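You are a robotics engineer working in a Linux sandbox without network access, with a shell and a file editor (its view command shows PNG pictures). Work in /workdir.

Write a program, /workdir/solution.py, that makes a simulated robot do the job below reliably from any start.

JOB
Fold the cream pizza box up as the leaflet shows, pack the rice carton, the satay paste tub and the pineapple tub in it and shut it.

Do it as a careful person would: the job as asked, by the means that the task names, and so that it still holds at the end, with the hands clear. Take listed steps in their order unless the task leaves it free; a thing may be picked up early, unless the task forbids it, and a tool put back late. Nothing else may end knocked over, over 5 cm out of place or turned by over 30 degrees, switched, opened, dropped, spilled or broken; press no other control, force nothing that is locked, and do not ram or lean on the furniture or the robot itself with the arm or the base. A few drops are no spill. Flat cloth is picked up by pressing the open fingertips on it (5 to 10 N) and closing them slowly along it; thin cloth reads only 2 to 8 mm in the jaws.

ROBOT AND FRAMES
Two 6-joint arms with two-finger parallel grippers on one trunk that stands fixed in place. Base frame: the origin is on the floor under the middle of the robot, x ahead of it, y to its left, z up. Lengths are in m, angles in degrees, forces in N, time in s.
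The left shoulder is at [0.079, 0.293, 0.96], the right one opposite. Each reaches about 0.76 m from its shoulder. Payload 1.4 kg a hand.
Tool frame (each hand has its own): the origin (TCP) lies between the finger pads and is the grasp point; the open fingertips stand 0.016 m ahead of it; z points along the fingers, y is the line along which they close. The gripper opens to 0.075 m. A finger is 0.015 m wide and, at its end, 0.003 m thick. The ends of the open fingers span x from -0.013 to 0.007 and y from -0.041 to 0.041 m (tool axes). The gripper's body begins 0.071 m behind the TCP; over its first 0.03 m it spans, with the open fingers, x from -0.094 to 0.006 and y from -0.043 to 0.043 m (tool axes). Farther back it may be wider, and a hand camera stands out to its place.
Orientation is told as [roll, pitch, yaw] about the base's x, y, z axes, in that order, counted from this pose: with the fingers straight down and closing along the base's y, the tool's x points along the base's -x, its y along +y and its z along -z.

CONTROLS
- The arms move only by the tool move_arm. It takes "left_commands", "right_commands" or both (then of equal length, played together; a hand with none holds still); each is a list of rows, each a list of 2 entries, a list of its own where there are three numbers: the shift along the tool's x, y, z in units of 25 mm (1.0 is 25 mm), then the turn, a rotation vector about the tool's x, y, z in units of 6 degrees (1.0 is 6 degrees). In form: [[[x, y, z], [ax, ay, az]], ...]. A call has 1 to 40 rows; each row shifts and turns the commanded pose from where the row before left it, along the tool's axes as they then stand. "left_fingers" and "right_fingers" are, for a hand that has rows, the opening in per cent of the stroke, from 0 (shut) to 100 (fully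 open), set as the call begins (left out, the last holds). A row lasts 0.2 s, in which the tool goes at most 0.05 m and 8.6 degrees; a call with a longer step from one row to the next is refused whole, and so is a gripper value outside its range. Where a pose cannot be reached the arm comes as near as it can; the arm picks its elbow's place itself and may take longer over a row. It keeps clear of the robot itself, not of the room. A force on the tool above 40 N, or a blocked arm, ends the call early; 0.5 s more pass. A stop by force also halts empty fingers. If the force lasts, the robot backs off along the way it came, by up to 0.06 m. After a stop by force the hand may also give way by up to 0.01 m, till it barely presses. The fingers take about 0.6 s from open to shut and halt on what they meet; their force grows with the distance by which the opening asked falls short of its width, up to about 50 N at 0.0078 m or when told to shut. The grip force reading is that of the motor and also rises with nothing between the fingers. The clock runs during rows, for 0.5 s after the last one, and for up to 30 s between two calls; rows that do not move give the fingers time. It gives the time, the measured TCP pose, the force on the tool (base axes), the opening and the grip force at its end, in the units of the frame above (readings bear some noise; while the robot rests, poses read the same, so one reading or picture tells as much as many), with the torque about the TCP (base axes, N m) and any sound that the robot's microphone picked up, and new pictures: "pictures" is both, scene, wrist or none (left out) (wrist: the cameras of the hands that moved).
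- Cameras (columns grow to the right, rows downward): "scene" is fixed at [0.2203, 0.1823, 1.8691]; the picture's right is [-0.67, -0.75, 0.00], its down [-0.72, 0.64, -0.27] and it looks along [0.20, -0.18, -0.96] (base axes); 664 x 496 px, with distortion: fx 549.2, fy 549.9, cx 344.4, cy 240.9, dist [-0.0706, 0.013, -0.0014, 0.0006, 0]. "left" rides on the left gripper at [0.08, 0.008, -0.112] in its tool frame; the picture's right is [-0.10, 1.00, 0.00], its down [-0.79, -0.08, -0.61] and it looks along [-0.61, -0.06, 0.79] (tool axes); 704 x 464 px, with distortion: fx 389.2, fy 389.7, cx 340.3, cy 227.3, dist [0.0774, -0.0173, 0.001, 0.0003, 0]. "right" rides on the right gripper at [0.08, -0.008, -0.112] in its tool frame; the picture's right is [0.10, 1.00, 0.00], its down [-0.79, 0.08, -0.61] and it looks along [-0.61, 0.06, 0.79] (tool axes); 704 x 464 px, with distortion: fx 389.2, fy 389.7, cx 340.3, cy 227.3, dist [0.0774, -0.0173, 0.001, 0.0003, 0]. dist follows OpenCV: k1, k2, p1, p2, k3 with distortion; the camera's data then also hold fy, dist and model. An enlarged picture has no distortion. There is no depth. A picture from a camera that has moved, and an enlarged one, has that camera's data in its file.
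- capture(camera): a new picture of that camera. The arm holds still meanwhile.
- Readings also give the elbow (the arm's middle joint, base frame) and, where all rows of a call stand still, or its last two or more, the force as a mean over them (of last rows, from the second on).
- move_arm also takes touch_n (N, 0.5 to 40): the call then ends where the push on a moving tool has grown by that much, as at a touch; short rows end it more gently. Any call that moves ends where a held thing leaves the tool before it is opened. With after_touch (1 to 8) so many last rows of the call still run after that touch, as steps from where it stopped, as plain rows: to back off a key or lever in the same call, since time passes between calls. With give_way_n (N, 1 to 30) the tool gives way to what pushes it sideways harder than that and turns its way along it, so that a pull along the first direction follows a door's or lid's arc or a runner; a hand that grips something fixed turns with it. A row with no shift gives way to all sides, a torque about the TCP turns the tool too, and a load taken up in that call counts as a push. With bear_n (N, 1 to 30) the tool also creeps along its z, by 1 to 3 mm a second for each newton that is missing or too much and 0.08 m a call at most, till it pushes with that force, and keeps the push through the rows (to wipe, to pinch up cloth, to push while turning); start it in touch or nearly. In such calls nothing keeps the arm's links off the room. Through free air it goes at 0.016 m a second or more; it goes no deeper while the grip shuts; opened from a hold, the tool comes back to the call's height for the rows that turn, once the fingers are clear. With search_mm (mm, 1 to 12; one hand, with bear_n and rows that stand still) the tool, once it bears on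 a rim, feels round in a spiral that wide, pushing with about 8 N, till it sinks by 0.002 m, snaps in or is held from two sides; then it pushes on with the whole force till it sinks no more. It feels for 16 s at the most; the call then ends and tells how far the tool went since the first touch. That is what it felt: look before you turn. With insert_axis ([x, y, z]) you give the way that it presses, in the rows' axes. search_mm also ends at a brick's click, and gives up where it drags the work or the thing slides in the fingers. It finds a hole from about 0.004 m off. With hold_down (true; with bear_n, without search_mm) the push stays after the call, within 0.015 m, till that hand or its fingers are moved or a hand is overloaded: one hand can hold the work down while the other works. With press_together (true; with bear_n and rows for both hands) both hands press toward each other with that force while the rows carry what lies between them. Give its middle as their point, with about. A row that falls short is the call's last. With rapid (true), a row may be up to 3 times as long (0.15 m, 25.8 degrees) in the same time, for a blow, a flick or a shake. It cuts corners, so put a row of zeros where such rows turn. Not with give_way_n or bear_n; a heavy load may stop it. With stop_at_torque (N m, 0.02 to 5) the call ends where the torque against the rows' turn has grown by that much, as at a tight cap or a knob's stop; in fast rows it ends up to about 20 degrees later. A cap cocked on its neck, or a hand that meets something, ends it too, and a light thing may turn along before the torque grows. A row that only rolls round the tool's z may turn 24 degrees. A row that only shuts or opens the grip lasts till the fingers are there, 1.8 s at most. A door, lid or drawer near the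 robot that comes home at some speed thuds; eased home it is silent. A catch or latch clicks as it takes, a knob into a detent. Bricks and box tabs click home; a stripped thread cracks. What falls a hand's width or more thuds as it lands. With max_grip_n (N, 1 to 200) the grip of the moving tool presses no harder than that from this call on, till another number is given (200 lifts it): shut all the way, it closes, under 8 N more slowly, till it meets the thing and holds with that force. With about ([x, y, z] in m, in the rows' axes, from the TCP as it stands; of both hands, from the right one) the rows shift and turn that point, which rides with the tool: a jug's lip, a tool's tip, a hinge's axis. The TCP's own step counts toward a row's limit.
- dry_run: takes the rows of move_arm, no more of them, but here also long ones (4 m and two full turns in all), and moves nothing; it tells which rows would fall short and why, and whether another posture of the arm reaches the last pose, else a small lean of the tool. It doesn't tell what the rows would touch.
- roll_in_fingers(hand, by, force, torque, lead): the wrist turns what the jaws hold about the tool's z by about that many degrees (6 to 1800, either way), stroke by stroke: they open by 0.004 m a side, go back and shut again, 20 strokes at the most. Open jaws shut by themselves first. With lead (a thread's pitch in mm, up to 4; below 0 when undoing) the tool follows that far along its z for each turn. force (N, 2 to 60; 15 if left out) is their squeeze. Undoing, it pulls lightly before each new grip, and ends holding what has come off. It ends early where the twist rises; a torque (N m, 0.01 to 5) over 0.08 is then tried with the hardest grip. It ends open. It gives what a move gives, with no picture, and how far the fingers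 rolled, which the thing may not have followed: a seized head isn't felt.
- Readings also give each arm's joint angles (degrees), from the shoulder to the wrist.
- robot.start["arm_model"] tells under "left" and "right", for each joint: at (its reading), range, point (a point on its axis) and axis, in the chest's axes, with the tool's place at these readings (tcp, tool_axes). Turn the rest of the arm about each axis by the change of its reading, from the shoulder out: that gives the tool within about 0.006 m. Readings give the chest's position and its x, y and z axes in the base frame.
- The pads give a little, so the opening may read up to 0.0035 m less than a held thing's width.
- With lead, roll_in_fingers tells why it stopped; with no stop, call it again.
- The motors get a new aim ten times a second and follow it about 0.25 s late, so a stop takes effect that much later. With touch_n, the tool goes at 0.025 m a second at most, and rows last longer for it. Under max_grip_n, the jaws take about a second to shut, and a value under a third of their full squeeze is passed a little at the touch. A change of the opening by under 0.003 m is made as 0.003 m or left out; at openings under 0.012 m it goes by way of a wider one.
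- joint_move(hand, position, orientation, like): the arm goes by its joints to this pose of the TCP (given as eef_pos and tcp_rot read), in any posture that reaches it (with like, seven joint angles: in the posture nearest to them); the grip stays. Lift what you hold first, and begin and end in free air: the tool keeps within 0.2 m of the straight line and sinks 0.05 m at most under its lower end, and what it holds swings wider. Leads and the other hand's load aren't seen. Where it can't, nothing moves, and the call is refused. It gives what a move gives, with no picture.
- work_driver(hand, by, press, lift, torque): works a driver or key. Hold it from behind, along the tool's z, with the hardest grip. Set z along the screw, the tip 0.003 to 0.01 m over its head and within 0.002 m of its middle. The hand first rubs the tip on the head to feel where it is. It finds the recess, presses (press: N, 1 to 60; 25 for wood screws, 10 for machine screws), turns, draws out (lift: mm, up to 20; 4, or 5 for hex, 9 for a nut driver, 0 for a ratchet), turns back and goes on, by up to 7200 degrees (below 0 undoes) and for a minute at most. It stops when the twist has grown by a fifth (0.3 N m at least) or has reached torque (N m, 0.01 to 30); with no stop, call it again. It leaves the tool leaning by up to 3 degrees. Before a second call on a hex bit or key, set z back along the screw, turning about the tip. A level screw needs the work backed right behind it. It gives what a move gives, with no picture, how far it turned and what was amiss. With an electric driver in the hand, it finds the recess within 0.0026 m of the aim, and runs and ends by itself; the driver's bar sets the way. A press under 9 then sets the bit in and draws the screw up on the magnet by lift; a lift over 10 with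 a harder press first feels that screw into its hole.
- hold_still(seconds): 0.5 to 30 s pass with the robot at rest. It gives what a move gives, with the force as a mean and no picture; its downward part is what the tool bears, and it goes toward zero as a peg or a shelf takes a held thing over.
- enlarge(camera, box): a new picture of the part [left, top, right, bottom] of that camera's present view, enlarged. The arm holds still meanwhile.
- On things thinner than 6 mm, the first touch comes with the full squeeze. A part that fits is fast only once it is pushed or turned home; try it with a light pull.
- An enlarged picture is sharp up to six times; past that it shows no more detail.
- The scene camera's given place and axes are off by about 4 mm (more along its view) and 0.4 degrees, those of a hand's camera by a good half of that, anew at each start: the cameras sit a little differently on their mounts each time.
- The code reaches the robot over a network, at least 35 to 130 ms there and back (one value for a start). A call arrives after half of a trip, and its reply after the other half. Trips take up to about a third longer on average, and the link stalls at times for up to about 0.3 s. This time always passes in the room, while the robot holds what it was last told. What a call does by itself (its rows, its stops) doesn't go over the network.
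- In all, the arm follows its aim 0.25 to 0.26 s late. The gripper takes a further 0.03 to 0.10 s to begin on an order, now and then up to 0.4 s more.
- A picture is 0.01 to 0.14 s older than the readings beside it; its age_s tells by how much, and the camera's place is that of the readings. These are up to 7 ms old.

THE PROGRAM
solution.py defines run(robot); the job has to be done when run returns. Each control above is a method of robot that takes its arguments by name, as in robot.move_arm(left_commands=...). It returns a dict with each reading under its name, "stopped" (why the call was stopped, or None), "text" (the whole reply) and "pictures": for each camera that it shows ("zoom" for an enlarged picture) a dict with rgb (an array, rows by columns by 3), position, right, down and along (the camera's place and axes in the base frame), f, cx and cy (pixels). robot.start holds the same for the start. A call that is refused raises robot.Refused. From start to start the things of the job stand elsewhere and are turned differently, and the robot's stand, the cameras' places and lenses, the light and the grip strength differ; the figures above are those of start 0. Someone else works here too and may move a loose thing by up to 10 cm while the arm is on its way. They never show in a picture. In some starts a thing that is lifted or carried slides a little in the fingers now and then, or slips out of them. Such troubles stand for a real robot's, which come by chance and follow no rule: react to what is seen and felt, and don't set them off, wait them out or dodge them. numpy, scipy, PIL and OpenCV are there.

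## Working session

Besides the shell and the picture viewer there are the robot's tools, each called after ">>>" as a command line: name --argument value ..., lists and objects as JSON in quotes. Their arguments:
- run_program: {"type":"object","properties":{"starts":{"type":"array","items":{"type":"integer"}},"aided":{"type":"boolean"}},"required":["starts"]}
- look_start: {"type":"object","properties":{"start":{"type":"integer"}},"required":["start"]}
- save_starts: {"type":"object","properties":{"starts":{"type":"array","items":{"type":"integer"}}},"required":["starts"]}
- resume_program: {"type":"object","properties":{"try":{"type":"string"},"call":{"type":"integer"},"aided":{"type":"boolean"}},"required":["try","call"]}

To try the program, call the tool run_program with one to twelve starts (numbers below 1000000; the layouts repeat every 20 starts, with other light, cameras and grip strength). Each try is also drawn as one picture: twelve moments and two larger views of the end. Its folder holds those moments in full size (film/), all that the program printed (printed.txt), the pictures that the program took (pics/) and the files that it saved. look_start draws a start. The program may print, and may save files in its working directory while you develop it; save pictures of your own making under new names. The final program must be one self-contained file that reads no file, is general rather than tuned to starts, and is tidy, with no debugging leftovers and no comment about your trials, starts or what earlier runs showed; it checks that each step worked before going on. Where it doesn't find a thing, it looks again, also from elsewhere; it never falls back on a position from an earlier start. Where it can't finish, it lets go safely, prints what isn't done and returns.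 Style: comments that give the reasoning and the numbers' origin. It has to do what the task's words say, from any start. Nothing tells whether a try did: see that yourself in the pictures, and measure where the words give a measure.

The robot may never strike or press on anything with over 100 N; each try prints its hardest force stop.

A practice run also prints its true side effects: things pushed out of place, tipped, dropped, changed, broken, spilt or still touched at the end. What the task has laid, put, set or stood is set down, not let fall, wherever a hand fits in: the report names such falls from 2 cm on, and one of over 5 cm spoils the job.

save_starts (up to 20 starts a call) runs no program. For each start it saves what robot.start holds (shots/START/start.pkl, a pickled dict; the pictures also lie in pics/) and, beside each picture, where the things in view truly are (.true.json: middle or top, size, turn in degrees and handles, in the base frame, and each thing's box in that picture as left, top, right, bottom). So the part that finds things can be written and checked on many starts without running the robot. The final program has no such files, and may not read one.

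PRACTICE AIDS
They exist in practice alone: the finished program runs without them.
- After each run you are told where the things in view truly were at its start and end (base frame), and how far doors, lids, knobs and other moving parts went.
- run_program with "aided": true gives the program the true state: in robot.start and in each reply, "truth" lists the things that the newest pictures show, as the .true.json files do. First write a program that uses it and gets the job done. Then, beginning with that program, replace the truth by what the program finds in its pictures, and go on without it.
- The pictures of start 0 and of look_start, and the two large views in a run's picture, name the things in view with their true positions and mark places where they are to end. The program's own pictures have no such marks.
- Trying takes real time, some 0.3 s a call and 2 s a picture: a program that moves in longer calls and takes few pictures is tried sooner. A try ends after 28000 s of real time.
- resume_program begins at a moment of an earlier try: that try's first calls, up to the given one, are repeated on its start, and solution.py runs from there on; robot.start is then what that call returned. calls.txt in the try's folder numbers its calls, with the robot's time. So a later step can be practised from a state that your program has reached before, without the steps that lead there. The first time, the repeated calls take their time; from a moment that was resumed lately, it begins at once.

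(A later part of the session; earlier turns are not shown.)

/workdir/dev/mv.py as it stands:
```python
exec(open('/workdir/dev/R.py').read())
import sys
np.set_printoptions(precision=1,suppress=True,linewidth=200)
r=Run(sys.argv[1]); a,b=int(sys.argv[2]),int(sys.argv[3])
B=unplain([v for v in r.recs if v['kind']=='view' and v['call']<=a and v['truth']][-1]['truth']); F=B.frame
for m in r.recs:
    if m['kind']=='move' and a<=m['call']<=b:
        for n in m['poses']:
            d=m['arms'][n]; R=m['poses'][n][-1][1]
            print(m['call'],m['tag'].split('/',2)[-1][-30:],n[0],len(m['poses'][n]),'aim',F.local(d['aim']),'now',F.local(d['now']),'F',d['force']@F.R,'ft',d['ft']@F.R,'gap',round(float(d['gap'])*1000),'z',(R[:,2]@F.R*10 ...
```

View /workdir/runs/102_start3/film.png

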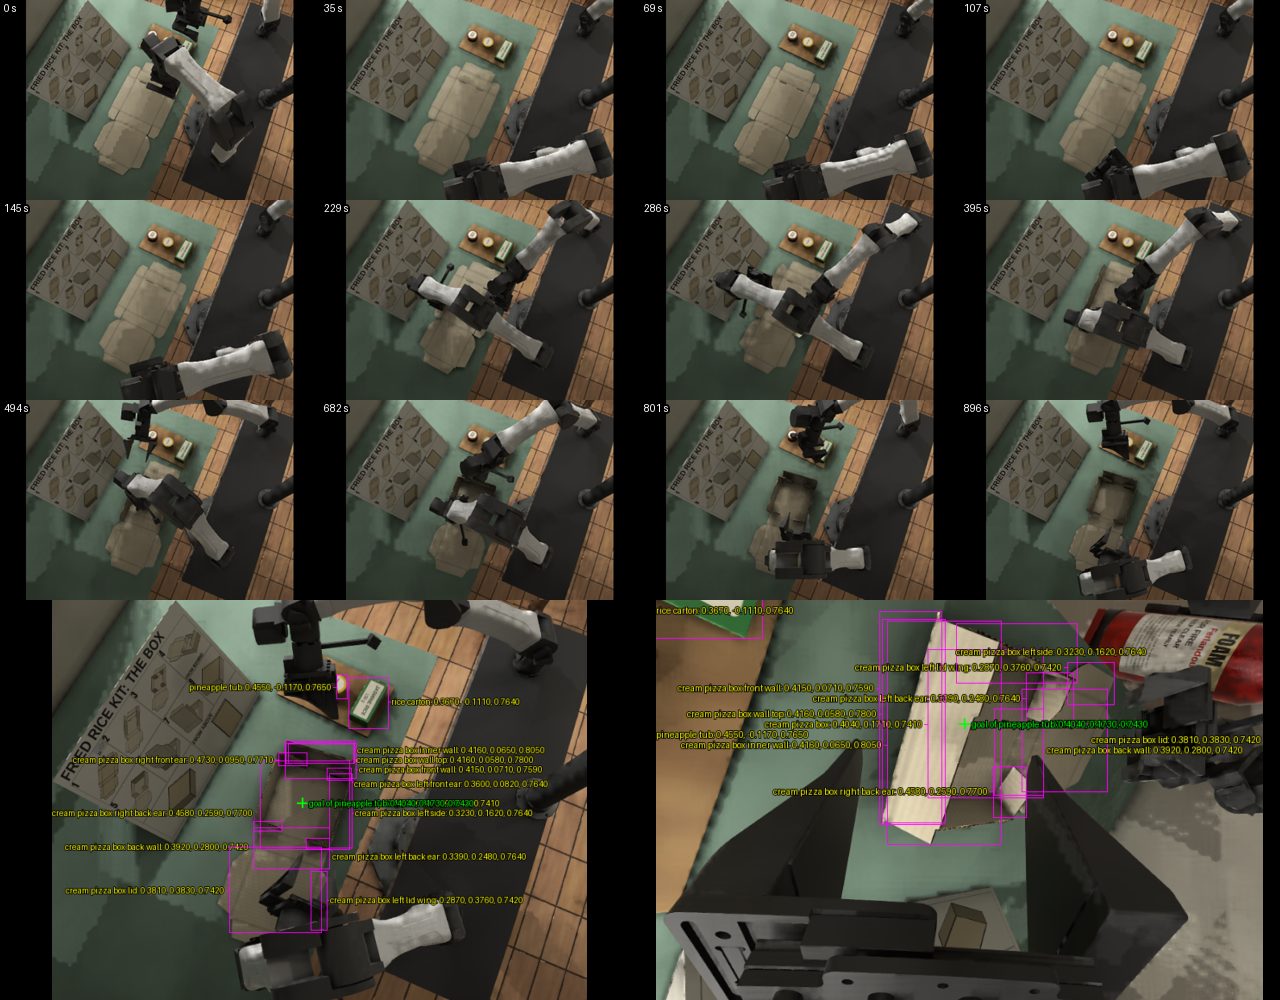

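```bash
cd /workdir; cat src/j_tray.py src/n_run.py
```

```text
# ------------------------------------------------------------------------------------------------ folding the tray
# A crease keeps about 0.58 of what it has been bent beyond 14 degrees. The long ones take about 0.25 N m, an ear's
# 0.07 N m; the forces below are these over the lever, plus what keeps a pad from slipping (friction about 1).

def plan_tip(bench, box, s):
    """A flat side is too short to be lifted by its edge against its crease. So it is held down instead, and the whole
    blank is swung up about that crease by the opposite edge, at five times the lever."""
    frame, far, rise = box.frame, 'side' + MARK[-s], A([0, 3, 6, 10, 15, 21, 28, 35, 42, 50])
    d, pivot, swing = s * frame.ex, frame.at(s * 81.5, 0, 1.5), turn(s * frame.ey, rise)
    rest = box.cloud(apart_from('side' + MARK[s])) - pivot
    card = np.vstack([pivot + rest @ turn(s * frame.ey, a).T for a in (25, 58)])
    forces = apply(swing, d * col(np.interp(rise, (20, 50), (7, 4))) + UP * col(np.minimum(2, rise / 5)))
    options = []
    for middle in (30, -20):    # the push has to aim at the holding finger, or the blank spins about it
        pads = Pads(d, 0.06, (8, 14), LEANS, (middle - 30, middle, middle + 30))
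        edge = box.at(far, np.c_[-s * 126.3 + 0 * pads.place, pads.place, 1 + 0 * pads.place])
        points = pivot + apply(swing, (edge - pivot)[:, None]) - UP * np.clip(0.0448 * sind(box[far]), 0, 0.01)
        cost = 0.05 * abs(pads.tilt - 14) + 0.03 * pads.lean + 0.015 * abs(pads.place - 20)
        # The crease levers the side up about its outer part, which therefore has to lie on the table.
        spots = [(s * 94, y, 0.02 * abs(y - 30)) for y in (middle - 20, middle, middle + 20)
                 if bench.room.inside(frame.at(s * 118, y, 0)) > 0]
        options += [(Ways(arm, bench.room, pads.R, pads.tip, points, forces, cost, 0.06, 0.03 * UP - BESIDE * d,
                          (3, 0.04 * UP - AWAY * d)), holds(arm.other, bench.room, frame, spots, -20 * UP, card))
                    for arm in bench.arms if spots]
    return pair(options)


def tip_blank(bench, s):
    way, hold = planned(bench, plan_tip, s)
    out, side = -s * bench.box.frame.ex, 'side' + MARK[s]
    with held_down(bench, hold):
        catch_edge(bench, way, out, bench.box['side' + MARK[-s]] < 5)
        way.arm.move(*way.aims[1:], step=0.01, rest=5)
        ease_back(way, 3, out)
    bench.look({side: (0, 21, 45)})


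def plan_side(bench, box, s):
    """A pad takes the side's edge from outside, then its face, and lays it nearly flat on the base."""
    frame, side, out = box.frame, 'side' + MARK[s], s * box.frame.ex
    angles = np.r_[np.arange(box[side], 171, 12), 176]
    along, normal = out * col(cosd(angles)) + UP * col(sind(angles)), UP * col(cosd(angles)) - out * col(sind(angles))
    edge = 44.8 * along - 1.5 * normal - (UP + sind(8) * out) * col(np.interp(angles, (60, 90), (16, 9)))
    face = col(np.interp(angles, (90, 130, 176), (36, 38, 36))) * along - 2.5 * normal
    path = edge + (face - edge) * col(np.clip((angles - 78) / 12, 0, 1))
    path[:, 2] = np.maximum(path[:, 2], 0.5)
    forces = col(np.interp(angles, (60, 100), (6, 7.5))) * normal - col(np.interp(angles, (20, 60), (4, 0))) * along
    others = box.raised(apart_from(side))
    card = np.vstack([others] + [box.bent({side: a}).cloud(family(side)) for a in (90, 115, 140, 170)])
    options, sprung = [], int(np.searchsorted(angles, 88))
    for arm in bench.arms:      # each hand keeps to its own end of the box
        pads = Pads(-out, 0.045, (4, 8, 12), LEANS, (20, 45, 65))
        points = frame.at(s * 81.5, 0, 1.5) + (path + (arm.side * col(pads.place) * frame.ey)[:, None]) / 1000
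        cost = 0.1 * abs(pads.tilt - 8) + 0.02 * pads.lean + 0.02 * pads.place
        spots = [(s * x, -arm.side * y, 0.03 * y + 0.04 * (15 - x)) for x in (15, -10) for y in (15, 40, 65)]
        options.append((Ways(arm, bench.room, pads.R, pads.tip, points, forces, cost, 0.045, 0.03 * UP + 0.012 * out,
                             (sprung, 0.04 * UP + AWAY * out), others, 0.014, 0.002),
                        holds(arm.other, bench.room, frame, spots, 4 * out - 22 * UP, card)))
    return *pair(options), sprung


def raise_side(bench, s):
    way, hold, sprung = planned(bench, plan_side, s)
    arm, first, out = way.arm, way.aims[0], s * bench.box.frame.ex
    with held_down(bench, hold):
        bench.approach(way)
        arm.move(first.off(0.012 * out))
        arm.settle()
        arm.move(first.off(force=-4 * out), step=0.005)
        arm.lead(way.aims)
        arm.push(way.aims[-1].off(force=-18 * UP - 4 * out), step=0.01, rest=8)
        arm.move(*[aim.off() for aim in way.aims[:sprung:-1]], way.aims[sprung].off(AWAY * out), way.exit, step=0.012)
    # Pressed on the front and back walls, the ears may have been bent outward.
    bench.look({'side' + MARK[s]: (5, 83, 110)}, *({end + ' ear' + MARK[s]: (-45, -7, 10)} for end in ('front', 'back')))


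# The shut fingers' edges, as points about the tip (mm): whichever of them leads is what meets a panel.
FINGER_EDGES = np.vstack([np.linspace((x, s * y, 0), (far, s * wide, back), 34) for s in (-1, 1) for x, y, far, wide, back in
                          ((6, 3, 7, 25, -68), (-6, 3, -94, 20, -51), (0, 3, -30, 25, -68), (-6, 0, -94, 0, -51))])


def leading(points, panel):
    """Of each row of points (flat frame), the one that meets the panel first when they come from outside."""
    return points[np.arange(len(points)), np.where(panel.depth(points) > 0, points[..., 2], -99).argmax(-1)]


def plan_ear(bench, box, ear):
    """Shut fingertips sweep the ear round from outside, low down, so that they do not tip the side outward."""
    frame, s, end = box.frame, 1 if ear[-1] == '+' else -1, 1 if 'back' in ear else -1
    angles = steps(min(box[ear], 60) - 16, 156, 20)
    R, lean, follow = upright_hands(frame, (0, 12, 24, 36), range(0, 360, 30), range(0, 360, 20), range(4))
    R = turn(UP, s * end * 0.3 * np.outer(follow, angles - 70)) @ R[:, None]
    reachable = [ik(arm.foot, frame.at(s * 60, end * 80, 35), R[:, [0, -1]])[1].min(1) > -15 for arm in bench.arms]
    R, lean, follow = (v[np.any(reachable, 0)] for v in (R, lean, follow))
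    spot, swept = A([s * 95, end * 124, 0]), box.bent({ear: angles})
    panel_axes = swept.placed(ear)[0]
    contact = np.stack([leading(spot + FINGER_EDGES @ np.swapaxes(R[:, k], 1, 2) @ panel_axes[k], PANELS[ear])
                        for k in range(len(angles))], 1)
    points = swept.at(ear, spot) - contact[..., 2:] * panel_axes[..., 2] / 1000
    lever = abs(contact[..., 1]) - 83.5
    tipping = (abs(contact[..., 0]) - 81.5) / np.maximum(lever, 1) * cosd(angles)   # torque on the side per that on the ear
    cost = 6 * np.maximum(tipping.max(1) - 0.35, 0) + 1.5 * np.maximum(-tipping.min(1) - 0.35, 0) + \
        0.1 * contact[..., 2].mean(1) + 0.01 * lean + 0.15 * follow
    keep, sprung = (lever.min(1) > 18) & (cost < 9), int(np.searchsorted(angles, 58))
    others = box.raised(apart_from(ear))
    card = np.vstack([others] + [box.bent({ear: a}).cloud([ear]) for a in (60, 110, 150)])
    spots = [(x, -end * y, 0.005 * abs(y - 50) + 0.01 * abs(x)) for x in (-35, 0, 35) for y in (15, 50, 108)]
    return *pair((Ways(arm, bench.room, R[keep], TIP, points[keep], 1.5 * panel_axes[..., 2], cost[keep], 0.0, 0.05 * UP,
                       (sprung, 0.05 * UP), others), holds(arm.other, bench.room, frame, spots, -12 * UP, card, (0, 20, 40)))
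                 for arm in bench.arms), sprung


def fold_ear(bench, ear):
    way, hold, sprung = planned(bench, plan_ear, ear)
    arm, side = way.arm, PANELS[ear].parent
    with held_down(bench, hold):
        bench.approach(way)
        arm.move(way.aims[0].off())
        arm.settle(1)
        arm.lead(way.aims[1:], tries=2)
        bench.rig.wait(5)       # the crease gives a little more while it is held
        arm.move(*[aim.off() for aim in way.aims[sprung:][::-1]], way.exit, step=0.02)
    bench.look({side: (bench.box[side] - 25, bench.box[side] - 4, bench.box[side] + 8), ear: (-45, 88, 115)})


def plan_rock(bench, box, wall):
    """Flat card gives a pad next to no hold. So the tray is pinched by an ear and rocked over the wall's crease: the
    table then bends the wall, which afterwards stands up enough for a finger to get under it."""
    frame, end, rise = box.frame, 1 if wall == 'back' else -1, steps(0, 56, 7.5)
    pivot, swing = frame.at(0, end * 86.5, 1.5), turn(-end * frame.ex, rise)
    pads, options = Pads(frame.ey, 0.0, (0,), (-12, -6, 0, 6, 12, 18, 25, 32)), []
    for s in (-1, 1):
        ear = f'{wall} ear{MARK[s]}'
        point = box.bent({ear: 90}).at(ear, (s * 99, end * 108, 1.5))
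        clear = hand_gap(point - pads.R @ TIP, pads.R, 0.036, box.raised(apart_from(ear)))
        keep = clear > 0.005
        cost = (0.04 * abs(pads.lean) - 100 * np.minimum(clear, 0.012) + 1.2)[keep]
        options += [Ways(arm, bench.room, swing @ pads.R[keep, None], TIP, pivot + swing @ (point - pivot),
                         -UP * col(np.interp(rise, (0, 14), (2, 9))), cost + 2 * (arm.side != end), 0.036, 0.045 * UP,
                         (0, 0.045 * UP)) for arm in bench.arms]
    return cheapest(*options),


def pinch_card(bench, way):
    arm, aim = way.arm, way.aims[0].off()
    bench.approach(way)
    bench.confirm(arm)
    arm.move(aim.off(0.75 * (way.hover.p - aim.p)))
    arm.settle()
    arm.move(aim, step=0.01)
    arm.settle(1)
    if not 0.001 < arm.grip(0.0, max_grip_n=200) < 0.006:       # the card reads 2 mm
        raise Setback('the card is not between the fingers')


def rock_tray(bench, wall):
    way, = planned(bench, plan_rock, wall)
    bench.rest(way.arm.other)
    pinch_card(bench, way)
    with suppress(Setback):     # whatever ends the rocking, the tray has first to be set down again
        way.arm.move(*way.aims, step=0.012, rest=10)
    reached = np.argmin([norm(turned(way.arm.now().R, aim.R)) for aim in way.aims])
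    way.arm.move(*[aim.off(force=aim.force / 3) for aim in way.aims[reached::-1]], way.aims[0].off(), step=0.02)
    way.arm.grip(0.03, rest=2)
    way.arm.move(way.exit, step=0.015)
    bench.look({wall: (-2, 21, 45)})


def plan_push(bench, box, path, lean=25):
    """The leading fingertip's way along a path: y and z (mm), its push along y and z (N), the fingers' opening (mm)
    and how far they point toward the box (degrees). The hand leans aside by lean at the most."""
    frame, pads = box.frame, Pads(box.frame.ey, 0.0, (0, lean // 4), np.linspace(-lean, lean, 5), (-40, -10, 20))
    y, z, _, _, opening, tilt = path.T
    middles = frame.at(np.c_[0 * y, y - opening / 2 * cosd(tilt), z - opening / 2 * sind(tilt)])
    cost = 0.2 * pads.tilt + 0.08 * abs(pads.lean) + 0.03 * abs(pads.place + 10)
    card = np.vstack([box.raised(), box.bent({'front': 90, 'top': 0, 'inner': 0}).cloud(family('front'))])
    spots = [(x, y, 0.01 * abs(y - 30) + 0.01 * abs(x)) for x in (-35, 0, 35) for y in (5, 30, 55)]
    walls, enter = box.raised(['side-', 'side+', 'back ear-', 'back ear+']), 0.02 * (UP - frame.ey)
    return pair((Ways(arm, bench.room, turn(frame.ex, tilt) @ pads.R[:, None], pads.tip,
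                      middles + (col(pads.place) * frame.ex)[:, None] / 1000, path[:, 2:4] @ [frame.ey, UP], cost,
                      opening[0] / 1000, enter, (-1, UP * (0.105 - z[-1] / 1000)), walls, 0.0, 0.006),
                 holds(arm.other, bench.room, frame, spots, -2 * frame.ey - 14 * UP, card)) for arm in bench.arms)


# Pushed over in one go, the front strip would drive the ears inward and jam on them. So it is first only curled into
# a hook, and let go. The hook then comes down on the ears from above while the wall still leans out, which presses
# them level. The other finger brings the wall upright, and the first takes the inner wall down. A hook that has been
# closed before hangs low; the first finger must not get under its edge, so it stays high while the other pushes.
CURL = [(-112, 84, 3, 1, 0, 8), (-84, 84, 3, 0, 0, 0), (-70, 81, 4, -1, 0, 0), (-59, 77, 4.5, -2, 0, 0),
        (-52, 70, 3.5, -4, 0, 0), (-51, 62, 1, -6, 0, 0), (-55, 54, -1, -7, 0, 0), (-58, 45, -2, -8, 0, 0)]
UNCURL = [(-62, 62, 0, -2, 0, 0), (-80, 76, 0, 0, 0, 0), (-112, 84, 0, 0, 0, 0)]
OPEN_HOOK = [(-116, 80, 0, 0, 56, 0), (-90, 78, 0, 0, 56, 0), (-72, 72, 1, -1, 56, 0), (-57, 61, 1, -2, 56, 0),
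             (-52, 51, 1, -3, 56, 0), (-49, 42, 1, -5, 51, 0)]
LOW_HOOK = [(-85, 74, 0, 0, 64, 45), (-62, 72, 3, 2, 64, 45), (-50, 73, 6, 1, 64, 45), (-44, 72, 7, 0, 62, 45),
            (-53, 56, 6, -1, 44, 36), (-52, 45, 3, -4, 41, 18)]
LOCK = [(-50, 36, 0, -5, 41, 0), (-54, 32, 0, -6, 35, 0), (-58, 24, 0, -6, 30, 0), (-62, 15, 0, -4, 26, 0)]
WEDGED = [(-61, 62, 0, 0, 41, 0), (-61, 21, 0, 0, 41, 0)]       # the inner wall is down, its tabs beside their slots


def hook(box):
    """How far the inner wall is turned over against the front wall."""
    return box['top'] + box['inner']


def plan_curl(bench, box):
    """The shut fingers first point under the strip's edge, and come upright as it rises."""
    rise = steps(min(box['front'], 55), 62, 9)
    push = np.minimum((rise - rise[0]) / 4, 3)
    start = np.c_[-87 - 95 * cosd(rise), 95 * sind(rise) - 11, push, push / 2, 0 * rise, np.interp(rise, (30, 62), (28, 16))]
    return plan_push(bench, box, np.vstack([start, CURL, UNCURL]))


def curl_front(bench):
    way, hold = planned(bench, plan_curl)
    arm, curl, uncurl = way.arm, -len(CURL + UNCURL), -len(UNCURL)
    with held_down(bench, hold):
        bench.approach(way)
        arm.move(way.aims[0].off(-0.02 * bench.box.frame.ey))
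        arm.settle()
        arm.move(*way.aims[:curl + 1], step=0.005)
        arm.lead(way.aims[curl + 1:uncurl - 3], most=10, stuck=0.011)
        arm.lead(way.aims[uncurl - 3:uncurl], most=24)      # coming down on the ears, it also draws the sides upright
        bench.rig.wait(3)
        arm.move(*way.aims[uncurl:], way.exit, step=0.015)
    bench.look({'front': (5, 54, 75), 'top': (-5, 52, 85)})


def lock_path(box):
    if hook(box) > 90:
        return A(WEDGED if box['front'] > 78 and hook(box) > 135 else LOW_HOOK + LOCK, float)
    path = A(OPEN_HOOK + LOCK, float)
    path[:5, 1] -= 0.45 * max(hook(box) - 55, 0) * A([1, 1, 0.75, 0.45, 0.25])      # its edge sinks 0.45 mm a degree
    return path


def lock_front(bench):
    path = lock_path(bench.box)
    try:        # a leaning hand gets a poorer hold on the inner wall
        way, hold = planned(bench, plan_push, path, 12)
    except NoWay:
        way, hold = planned(bench, plan_push, path)
    arm, clicks = way.arm, bench.rig.clicks
    with held_down(bench, hold):
        bench.approach(way)
        arm.move(way.aims[0])
        arm.settle()
        for aim, opening in zip(way.aims[1:], path[1:, 4] / 1000):
            if opening < 0.04 and arm.now().point[2] > TABLE + 0.044:       # the outer finger would land on the wall
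                break
            if abs(opening - arm.read('finger_gap')) > 0.003:
                arm.grip(opening, aim, rest=0, max_grip_n=30)
            arm.lead([aim], tries=2, most=17)
        if arm.now().point[2] < TABLE + 0.027:
            seat_inner_wall(bench, arm, way.aims[-1])
        arm.move(arm.now().off(0.02 * UP), way.exit, step=0.015)
    if bench.rig.clicks > clicks:
        bench.box = bench.box.bent(TRAY)
        bench.look({'front': (40, 90, 95)})
    else:
        bench.look({'front': (0, 55, 95), 'inner': (-30, 35, 130)})


def seat_inner_wall(bench, arm, last):
    """The inner wall's tabs scrape over the base, so the fingers rise as they shut; if it jams, they take it lower
    down, at a longer lever. Under a push from above and an easing grip it then creeps till the tabs find their slots;
    a fingertip on the wall's top seats it fully."""
    frame, clicks = bench.box.frame, bench.rig.clicks
    x, _, height = frame.local(last.point)

    def jaws(y, z, push=0):
        return Aim.at(frame.at(x, y, z), last.R, -push * UP, last.tip)

    arm.grip(0.024, jaws(-77, height - 3), max_grip_n=200)
    for lift in (2, 2, 5, 8):
        if arm.grip(0.0, jaws(-82, height + 3, -lift), 5) < 0.0115:     # the double wall reads 9 mm
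            break
        height = 7
        arm.grip(0.032, jaws(-74, height, 9), 4)
    else:
        return
    if arm.now().point[2] < TABLE + 0.014:      # they need room to slide down
        arm.grip(0.018, jaws(-82, 10))
        arm.move(jaws(-82, 24, -3))
        arm.grip(0.0, jaws(-82, 21))
    for push, squeezes in ((14, (18, 13, 10, 7, 4)), (22, (30, 18, 13, 10, 7, 4))):
        for squeeze in squeezes:
            arm.grip(0.0, jaws(-82, 18, push), 4, max_grip_n=squeeze)
        if bench.rig.clicks > clicks:
            break
    arm.grip(0.026, jaws(-82, 18), max_grip_n=15)
    arm.move(jaws(-82, 68))
    arm.grip(0.0, jaws(-83, WALL + CARD + 15), max_grip_n=200)
    arm.settle(1)
    arm.move(jaws(-83, WALL + CARD), jaws(-83, WALL + CARD, 18), step=0.008, rest=3)
    arm.move(jaws(-83, 68), step=0.015)


TRAY = dict.fromkeys(family('front') + family('side-') + family('side+'), 90.0)


# --------------------------------------------------------------------------------------------------------- the job

def back_off(bench):
    """Takes the push off both hands, sets down or opens what they hold, and lifts them clear."""
    for arm in sorted(bench.arms, key=lambda arm: arm.busy):
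        arm.trim, arm.busy = np.zeros(6), False
        now, gap = arm.now(), float(arm.read('finger_gap'))
        try:
            if arm is bench.carrier and gap > 0.02:
                arm.move(now.off(UP * (TABLE + 0.01 - now.point[2])), step=0.005, touch_n=6)
        except Setback:     # the touch that was wanted
            now = arm.now()
        for part in (lambda: arm.move(now, step=0.01), lambda: gap > 0.001 and arm.grip(gap + 0.015, max_grip_n=200),
                     lambda: arm.move(now.back(0.03), now.back(0.03).off(0.03 * UP), step=0.012)):
            try:
                part()
            except Setback:
                pass
    if bench.grip:
        bench.box = bench.box.put(Frame(*bench.box.frame.place[:3]))
    bench.grip = bench.carrier = None


def insist(bench, what, step, good=None, fair=None, tries=4):
    """Repeats a step, in other postures if there are any, till it has run through and what is seen or heard tells
    that it is done well; in the end it is enough if it is done fairly."""
    upset = done = False
    for attempt in range(tries + 1):
        for arm in bench.arms:
            arm.shunned, arm.used = arm.shunned + arm.used if attempt else [], []
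        try:
            if upset:
                back_off(bench)
                if bench.sightings:     # before they are calibrated, the hands' cameras cannot measure the box
                    bench.look_afresh()
            upset = False
            if good() if good else done:
                return
            if attempt < tries:
                step()
                done = True
        except Setback as setback:
            print(f'{what}: {setback}')
            upset = True
    if upset or not (fair and fair()):
        raise GiveUp(what)


def bend_to(bench, crease, least, fair, step, *args):
    insist(bench, f'folding the {crease}', lambda: step(bench, *args), lambda: bench.box[crease] > least,
           lambda: bench.box[crease] > fair)


def get_bearings(bench):
    def step():
        bench.find_blank()
        bench.find_room(bench.calibrate(6, True))

    insist(bench, 'finding the blank and what lies round it', step)


def lay_out(bench):
    def step():
        bring(bench, next(places(bench, bench.box, FLAT_YAWS, spare=0.018))[0])
        bench.calibrate(4, False)

    insist(bench, 'laying the blank out', step)


def fold_tray(bench):
    for s in (1, -1):
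        bend_to(bench, 'side' + MARK[s], 11, 8, tip_blank, s)
    for s in (1, -1):
        bend_to(bench, 'side' + MARK[s], 72, 62, raise_side, s)
    for ear in ('front ear+', 'front ear-', 'back ear+', 'back ear-'):
        bend_to(bench, ear, 76, 66, fold_ear, ear)
    bend_to(bench, 'front', 15, 11, rock_tray, 'front')
    insist(bench, 'rolling the front wall over', lambda: curl_front(bench), lambda: hook(bench.box) > 43,
           lambda: hook(bench.box) > 28, 3)
    insist(bench, 'locking the front wall', lambda: lock_front(bench), lambda: bench.rig.clicks >= 2,
           lambda: bench.rig.clicks >= 1)       # each of the two tabs clicks home
    bench.box = bench.box.bent(TRAY)


def fold_lid(bench):
    bend_to(bench, 'back', 8, 5, rock_tray, 'back')
    insist(bench, 'raising the lid', lambda: raise_lid(bench), lambda: lid_rise(bench.box) > 28)
    for s in (1, -1):
        bend_to(bench, 'wing' + MARK[s], WING_GOOD, 76, fold_wing, s)
    bend_to(bench, 'flap', 58, 50, fold_flap)
    insist(bench, 'setting the tray down', lambda: park(bench))


def fill(bench):
    """A thing that has first to be dragged within reach waits till the others have made room. When all are in, they
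    are looked over once more."""
    items = sorted(bench.room.items, key=lambda item: not in_reach(bench, item, item.frame))
    for last_round in (False, True):
        for item in items:
            insist(bench, f'packing the {item.name}', lambda: pack(bench, item), lambda: is_packed(bench, item, 73),
                   lambda: is_packed(bench, item, 79), 1 if last_round and item.packed else 4)
        if not last_round:
            insist(bench, 'looking the things over', lambda: look_over(bench))


def look_over(bench):
    view = bench.glance(bench.right, bench.box.frame.at(block((-70, 0, 70), (-70, 0, 70), (35,))))
    bench.confirm(bench.right)
    for item in bench.room.items:
        bench.spot(item, view, bench.box.frame, 0.2)
        is_packed(bench, item, 79)


def is_packed(bench, item, within):
    """Whether all of the thing stands within so many mm of the box's middle; the walls are at 80."""
    item.packed = bool(item.frame) and \
        abs(bench.box.frame.local(item.outline(item.frame, item.foot, (0,)))[:, :2]).max() < within
    return item.packed


def close(bench):
    insist(bench, 'shutting the lid', lambda: shut(bench), lambda: bench.box['back'] + bench.box['lid'] > 174)
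    for arm in bench.arms:
        bench.rest(arm)


STAGES = [get_bearings, lay_out, fold_tray, fold_lid, fill, close]


def run(robot):
    bench = Bench(robot)
    try:
        for stage in STAGES:
            stage(bench)
    except (GiveUp, Setback, robot.Refused) as failure:
        print(f'Not done: {failure}, and all that comes after it.')
        back_off(bench)
```

```bash
cd /workdir; grep -E 'true \[' runs/102_start3/log.txt | cut -c1-150 | sed -n 8,30p; python3 dev/mv.py 102_start3 483 521 | cut -c1-200
```

```text
[77 145] calibrated 24 blank [ 0.405  0.172 -2.903 -0.   ] true [ 0.417  0.173 -3.     0.   ]
[80 167]   true [ 0.405  0.172 -2.8    0.   ]  | err -0.7 -1.0 -0.1 -0.1  cpu 0.5
[99 205]   true [ 0.405  0.171 -1.903  0.   ] s+8 w+2 | err 0.6 -0.4 -0.5 0.2  cpu 0.8
[104 214]   true [ 0.405  0.171 -2.289  0.   ] s+8 w+2 | err -0.5 -0.9 -0.1 -0.1  cpu 0.5
[124 249]   true [ 0.406  0.171 -1.903  0.   ] s+16 | err -0.1 -1.6 -0.3 0.1  cpu 0.7
[127 252]   true [ 0.406  0.171 -1.949  0.   ] s+16 | err -1.1 0.0 -0.2 -0.1 fl-4 cpu 0.5
[148 296]   true [ 0.406  0.17  -1.903  0.   ] s-15 s+23 | err -0.2 -0.8 -0.5 -0.1  cpu 0.7
[151 301]   true [ 0.406  0.17  -1.955  0.   ] s-15 s+23 | err -0.2 3.6 -0.4 -0.4  cpu 0.5
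[207 368]   true [0.4   0.167 2.097 0.   ] s-15 s+75 | err -0.8 -0.1 0.3 0.1  cpu 0.9
[211 372]   true [0.4   0.167 2.483 0.   ] s-15 s+75 | err -1.4 -0.6 -0.1 0.3  cpu 0.4
[272 436]   true [0.4   0.167 3.097 0.   ] s-94 fe--42 be--42 s+75 | err 1.2 -1.0 -0.2 -0.2 be++3 cpu 0.8
[275 443]   true [0.4   0.167 3.163 0.   ] s-94 fe--42 be--42 s+75 | err -0.0 -1.5 -0.2 0.2  cpu 0.4
[307 482]   true [0.4   0.167 3.163 0.   ] s-94 fe--42 be--42 s+68 fe+92 | err 1.5 -0.8 -0.3 -0.6  cpu 0.9
[310 490]   true [0.4   0.167 3.163 0.   ] s-94 fe--42 be--42 s+68 fe+92 | err -0.1 -1.4 -0.2 -0.1  cpu 0.4
[346 530]   true [0.4   0.167 3.097 0.   ] s-90 fe-90 be--42 s+68 fe+91 | err 1.3 -0.9 -0.2 -0.2  cpu 0.8
[349 535]   true [0.4   0.167 3.163 0.   ] s-90 fe-90 be--42 s+68 fe+91 | err 0.0 0.1 -0.2 -0.5  cpu 0.4
[381 574]   true [0.4   0.167 3.097 0.   ] s-90 fe-90 be--42 s+68 fe+91 be+94 | err 0.2 -3.6 -0.2 -0.2  cpu 0.8
[385 580]   true [0.4   0.167 3.343 0.   ] s-90 fe-90 be--42 s+68 fe+91 be+94 | err -0.4 0.6 -0.4 0.0  cpu 0.4
[419 626]   true [0.4   0.167 3.097 0.   ] s-84 fe-90 be-89 s+68 fe+91 be+94 | err -0.8 -0.6 -0.1 -0.2 B+3 L-4 cpu 0.8
[424 632]   true [0.4   0.167 3.343 0.   ] s-84 fe-90 be-89 s+68 fe+91 be+94 | err 1.8 -0.2 -0.3 0.0  cpu 0.4
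[440 655]   true [0.393 0.171 6.097 0.   ] F24 s-88 fe-87 be-89 s+68 fe+90 be+93 | err 0.5 -2.7 -0.1 -0.0  cpu 0.8
[444 663]   true [0.393 0.171 6.212 0.   ] F24 s-88 fe-87 be-89 s+68 fe+90 be+93 | err -0.7 -2.9 -0.3 -0.1 B+4 L-4 cpu 0.4
[478 706]   true [0.392 0.17  6.249 0.   ] F51 T53 I2 s-90 fe-89 be-89 s+75 fe+91 be+93 | err 0.7 -0.4 -0.2 -0.3 B+3 L-3 s--3 cpu 1.4
483 held_down/play l 1 aim [ 0.8 54.6 10.2] now [ 2.1 54.1 14. ] F [0. 0. 0.] ft [ 0.5 -0.4  0.7] gap 0 z [ 0.2 -2.6 -9.7] x [-8.7  4.7 -1.4]
484 held_down/settle/play l 1 aim [ 0.8 54.6 10.2] now [ 1.2 54.8 10.7] F [0. 0. 0.] ft [-0.6  0.1  0.4] gap 0 z [ 0.2 -2.5 -9.7] x [-8.7  4.8 -1.4]
485 held_down/play l 5 aim [ 0.8 54.6  2.2] now [ 1.3 55.4  4.2] F [ 0.  0. -5.] ft [ 1.1 -0.6  8.1] gap 0 z [ 0.1 -2.3 -9.7] x [-8.7  4.8 -1.2]
486 held_down/play l 2 aim [ 0.8 54.6  2.2] now [ 0.8 54.3  3. ] F [ -0.  -2. -14.] ft [ 0.5  2.  16.3] gap 0 z [-0.1 -2.3 -9.7] x [-8.6  4.9 -1.1]
487 approach/go/play r 5 aim [ -39.9 -163.8  100.4] now [ -38.8 -162.2  101.8] F [0. 0. 0.] ft [-2.4 -1.9 -0.8] gap 56 z [ 2.6  1.  -9.6] x [-9.7  0.  -2.6]
488 play r 1 aim [ -39.8 -143.8   80.3] now [ -40.  -142.    82.3] F [0. 0. 0.] ft [-1.3 -2.2 -0.4] gap 56 z [ 2.5  1.  -9.6] x [-9.7  0.  -2.5]
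489 settle/play r 1 aim [ -39.8 -143.8   80.3] now [ -38.6 -141.    82.7] F [0. 0. 0.] ft [2.2 0.4 0. ] gap 56 z [ 2.6  1.  -9.6] x [-9.7  0.  -2.6]
490 settle/play r 1 aim [ -39.8 -143.8   80.3] now [ -39.4 -145.7   77.2] F [0. 0. 0.] ft [2.4 2.9 0. ] gap 56 z [ 2.6  0.9 -9.6] x [-9.7  0.  -2.6]
491 lead/push/play r 2 aim [ -39.7 -117.8   78.2] now [ -37.5 -121.1   78.4] F [0. 0. 0.] ft [-2.3 -1.9  0.2] gap 56 z [ 2.6  1.  -9.6] x [-9.7  0.  -2.6]
492 lead/push/play r 1 aim [ -39.7 -117.8   78.2] now [ -37.8 -119.6   78.2] F [0. 0. 0.] ft [-0.4 -1.3  1.1] gap 56 z [ 2.5  1.  -9.6] x [-9.7 -0.  -2.5]
493 lead/push/play r 2 aim [-39.7 -99.3  71.5] now [-38.3 -98.   71. ] F [ 0.  1. -1.] ft [-1.8 -2.3  0.6] gap 56 z [ 2.5  1.1 -9.6] x [-9.7  0.1 -2.6]
494 lead/push/play r 2 aim [-39.6 -84.3  59.8] now [-37.7 -80.2  60.9] F [ 0.  1. -2.] ft [2.9 2.2 2. ] gap 56 z [ 2.5  1.1 -9.6] x [-9.7  0.  -2.5]
495 lead/push/play r 1 aim [-39.6 -84.3  59.8] now [-38.1 -80.9  59.9] F [ 0.  1. -2.] ft [-3.2 -2.8  1.7] gap 56 z [ 2.4  1.  -9.7] x [-9.7  0.  -2.4]
496 lead/push/play r 1 aim [-39.6 -79.4  49.1] now [-38.2 -74.4  52.4] F [ 0.  1. -3.] ft [-1.7 -1.2  3. ] gap 56 z [ 2.4  1.  -9.7] x [-9.7  0.  -2.4]
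497 lead/push/play r 1 aim [-39.6 -79.4  49.1] now [-38.2 -74.7  50.7] F [ 0.  1. -3.] ft [-3.6 -3.9  3.4] gap 56 z [ 2.4  0.9 -9.7] x [-9.7 -0.  -2.4]
498 grip/push/play r 2 aim [-39.6 -74.6  41.9] now [-38.4 -71.4  43.1] F [ 0.  1. -5.] ft [-1.1 -1.4  5.2] gap 51 z [ 2.3  0.8 -9.7] x [-9.7 -0.  -2.3]
499 lead/push/play r 1 aim [-39.6 -74.   38.9] now [-38.4 -71.4  42.8] F [ 0.  1. -5.] ft [-1.2 -2.8  6.6] gap 51 z [ 2.3  0.8 -9.7] x [-9.7 -0.  -2.3]
500 lead/push/play r 1 aim [-39.6 -74.   38.9] now [-38.3 -71.5  42.4] F [ 0.  1. -5.] ft [ 0.4 -1.9  7.8] gap 51 z [ 2.3  0.7 -9.7] x [-9.7 -0.1 -2.3]
501 grip/push/play r 1 aim [-39.6 -70.6  35.9] now [-38.2 -67.9  42.6] F [ 0.  0. -5.] ft [-0.5 -1.9  7.9] gap 42 z [ 2.2  0.6 -9.7] x [-9.8 -0.1 -2.2]
502 lead/push/play r 1 aim [-39.6 -70.6  32.9] now [-38.2 -67.7  42.4] F [ 0.  0. -5.] ft [ 1.3 -0.4  9.1] gap 42 z [ 2.2  0.6 -9.7] x [-9.7 -0.1 -2.2]
503 lead/push/play r 1 aim [-39.6 -70.6  32.9] now [-38.7 -68.   41.9] F [ 0.  0. -5.] ft [-0.9 -1.9 11.2] gap 42 z [ 2.2  0.4 -9.7] x [-9.7 -0.1 -2.2]
504 grip/push/play r 1 aim [-39.6 -71.6  31.9] now [-38.4 -68.5  42.1] F [ 0.  0. -6.] ft [-1.4 -2.6 10.6] gap 38 z [ 2.2  0.5 -9.8] x [-9.8 -0.1 -2.2]
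505 lead/push/play r 1 aim [-39.6 -71.6  28.3] now [-38.8 -68.3  41.6] F [ 0.  0. -6.] ft [-2.1 -4.1 10.3] gap 38 z [ 2.2  0.5 -9.8] x [-9.8 -0.1 -2.2]
506 lead/push/play r 1 aim [-39.6 -71.6  28.3] now [-38.5 -68.3  41.4] F [ 0.  0. -6.] ft [-0.3 -1.5 14.1] gap 38 z [ 2.2  0.4 -9.8] x [-9.8 -0.1 -2.2]
507 grip/push/play r 1 aim [-39.6 -73.2  23.9] now [-37.9 -70.3  41.7] F [ 0.  0. -6.] ft [-2.7 -3.7 10.5] gap 35 z [ 2.2  0.5 -9.8] x [-9.8 -0.1 -2.2]
508 lead/push/play r 1 aim [-39.6 -73.2  20.3] now [-38.4 -70.   41.5] F [ 0.  0. -6.] ft [-1.7 -3.4 14.3] gap 34 z [ 2.2  0.5 -9.8] x [-9.8 -0.1 -2.2]
509 lead/push/play r 1 aim [-39.6 -73.2  20.3] now [-38.8 -69.8  40.1] F [ 0.  0. -6.] ft [-4.2 -5.1 17.4] gap 34 z [ 2.2  0.3 -9.8] x [-9.8 -0.2 -2.2]
510 grip/push/play r 2 aim [-39.6 -75.2  14.9] now [-38.3 -70.   41.5] F [ 0.  0. -4.] ft [-1.8 -4.4 14. ] gap 34 z [ 2.3  0.7 -9.7] x [-9.7 -0.  -2.3]
511 lead/push/play r 1 aim [-39.6 -75.2  12.5] now [-38.3 -70.2  41.2] F [ 0.  0. -4.] ft [-1.7 -2.8 15.2] gap 33 z [ 2.3  0.7 -9.7] x [-9.7 -0.  -2.3]
512 lead/push/play r 2 aim [-39.6 -75.2  12.5] now [-37.6 -71.6  40. ] F [ 0.  0. -4.] ft [-4.6 -6.2 19.4] gap 32 z [ 2.3  0.5 -9.7] x [-9.7 -0.1 -2.3]
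513 play r 9 aim [-39.6 -75.2 104.9] now [-38.2 -79.4  96.2] F [0. 0. 0.] ft [-0.6 -0.9 -1. ] gap 27 z [ 2.5  1.  -9.6] x [-9.7  0.  -2.5]
514 held_down/play l 5 aim [ 0.8 54.6 32.2] now [-1.9 55.2 25.9] F [0. 0. 0.] ft [-2.5  1.1 -0.1] gap 0 z [ 0.2 -2.5 -9.7] x [-8.7  4.8 -1.4]
515 /views_of/glance/visit/go/play r 1 aim [-33.1 -79.2 106.4] now [-30.6 -77.7 107.2] F [0. 0. 0.] ft [3.  3.4 0.8] gap 27 z [ 2.4  0.9 -9.7] x [-9.7  0.1 -2.4]
516 /views_of/glance/visit/go/play r 10 aim [ -47.8 -145.9  147.8] now [ -46.3 -142.8  145.6] F [0. 0. 0.] ft [ 2.6  1.7 -0.1] gap 75 z [ 4.8  4.7 -7.4] x [-2.2 -7.5 -6.2]
518 /views_of/glance/visit/go/play l 3 aim [-0.7 67.7 74.4] now [-2.8 69.1 70.7] F [0. 0. 0.] ft [-1.   0.1 -0.9] gap 0 z [ 0.1 -2.5 -9.7] x [-8.7  4.7 -1.3]
519 /views_of/glance/visit/go/play l 17 aim [ 61.6  93.9 132.9] now [ 61.4  94.2 132.7] F [0. 0. 0.] ft [-0.   0.5 -0.1] gap 75 z [-0.2 -9.1 -4.1] x [-0.2 -4.1  9.1]
```

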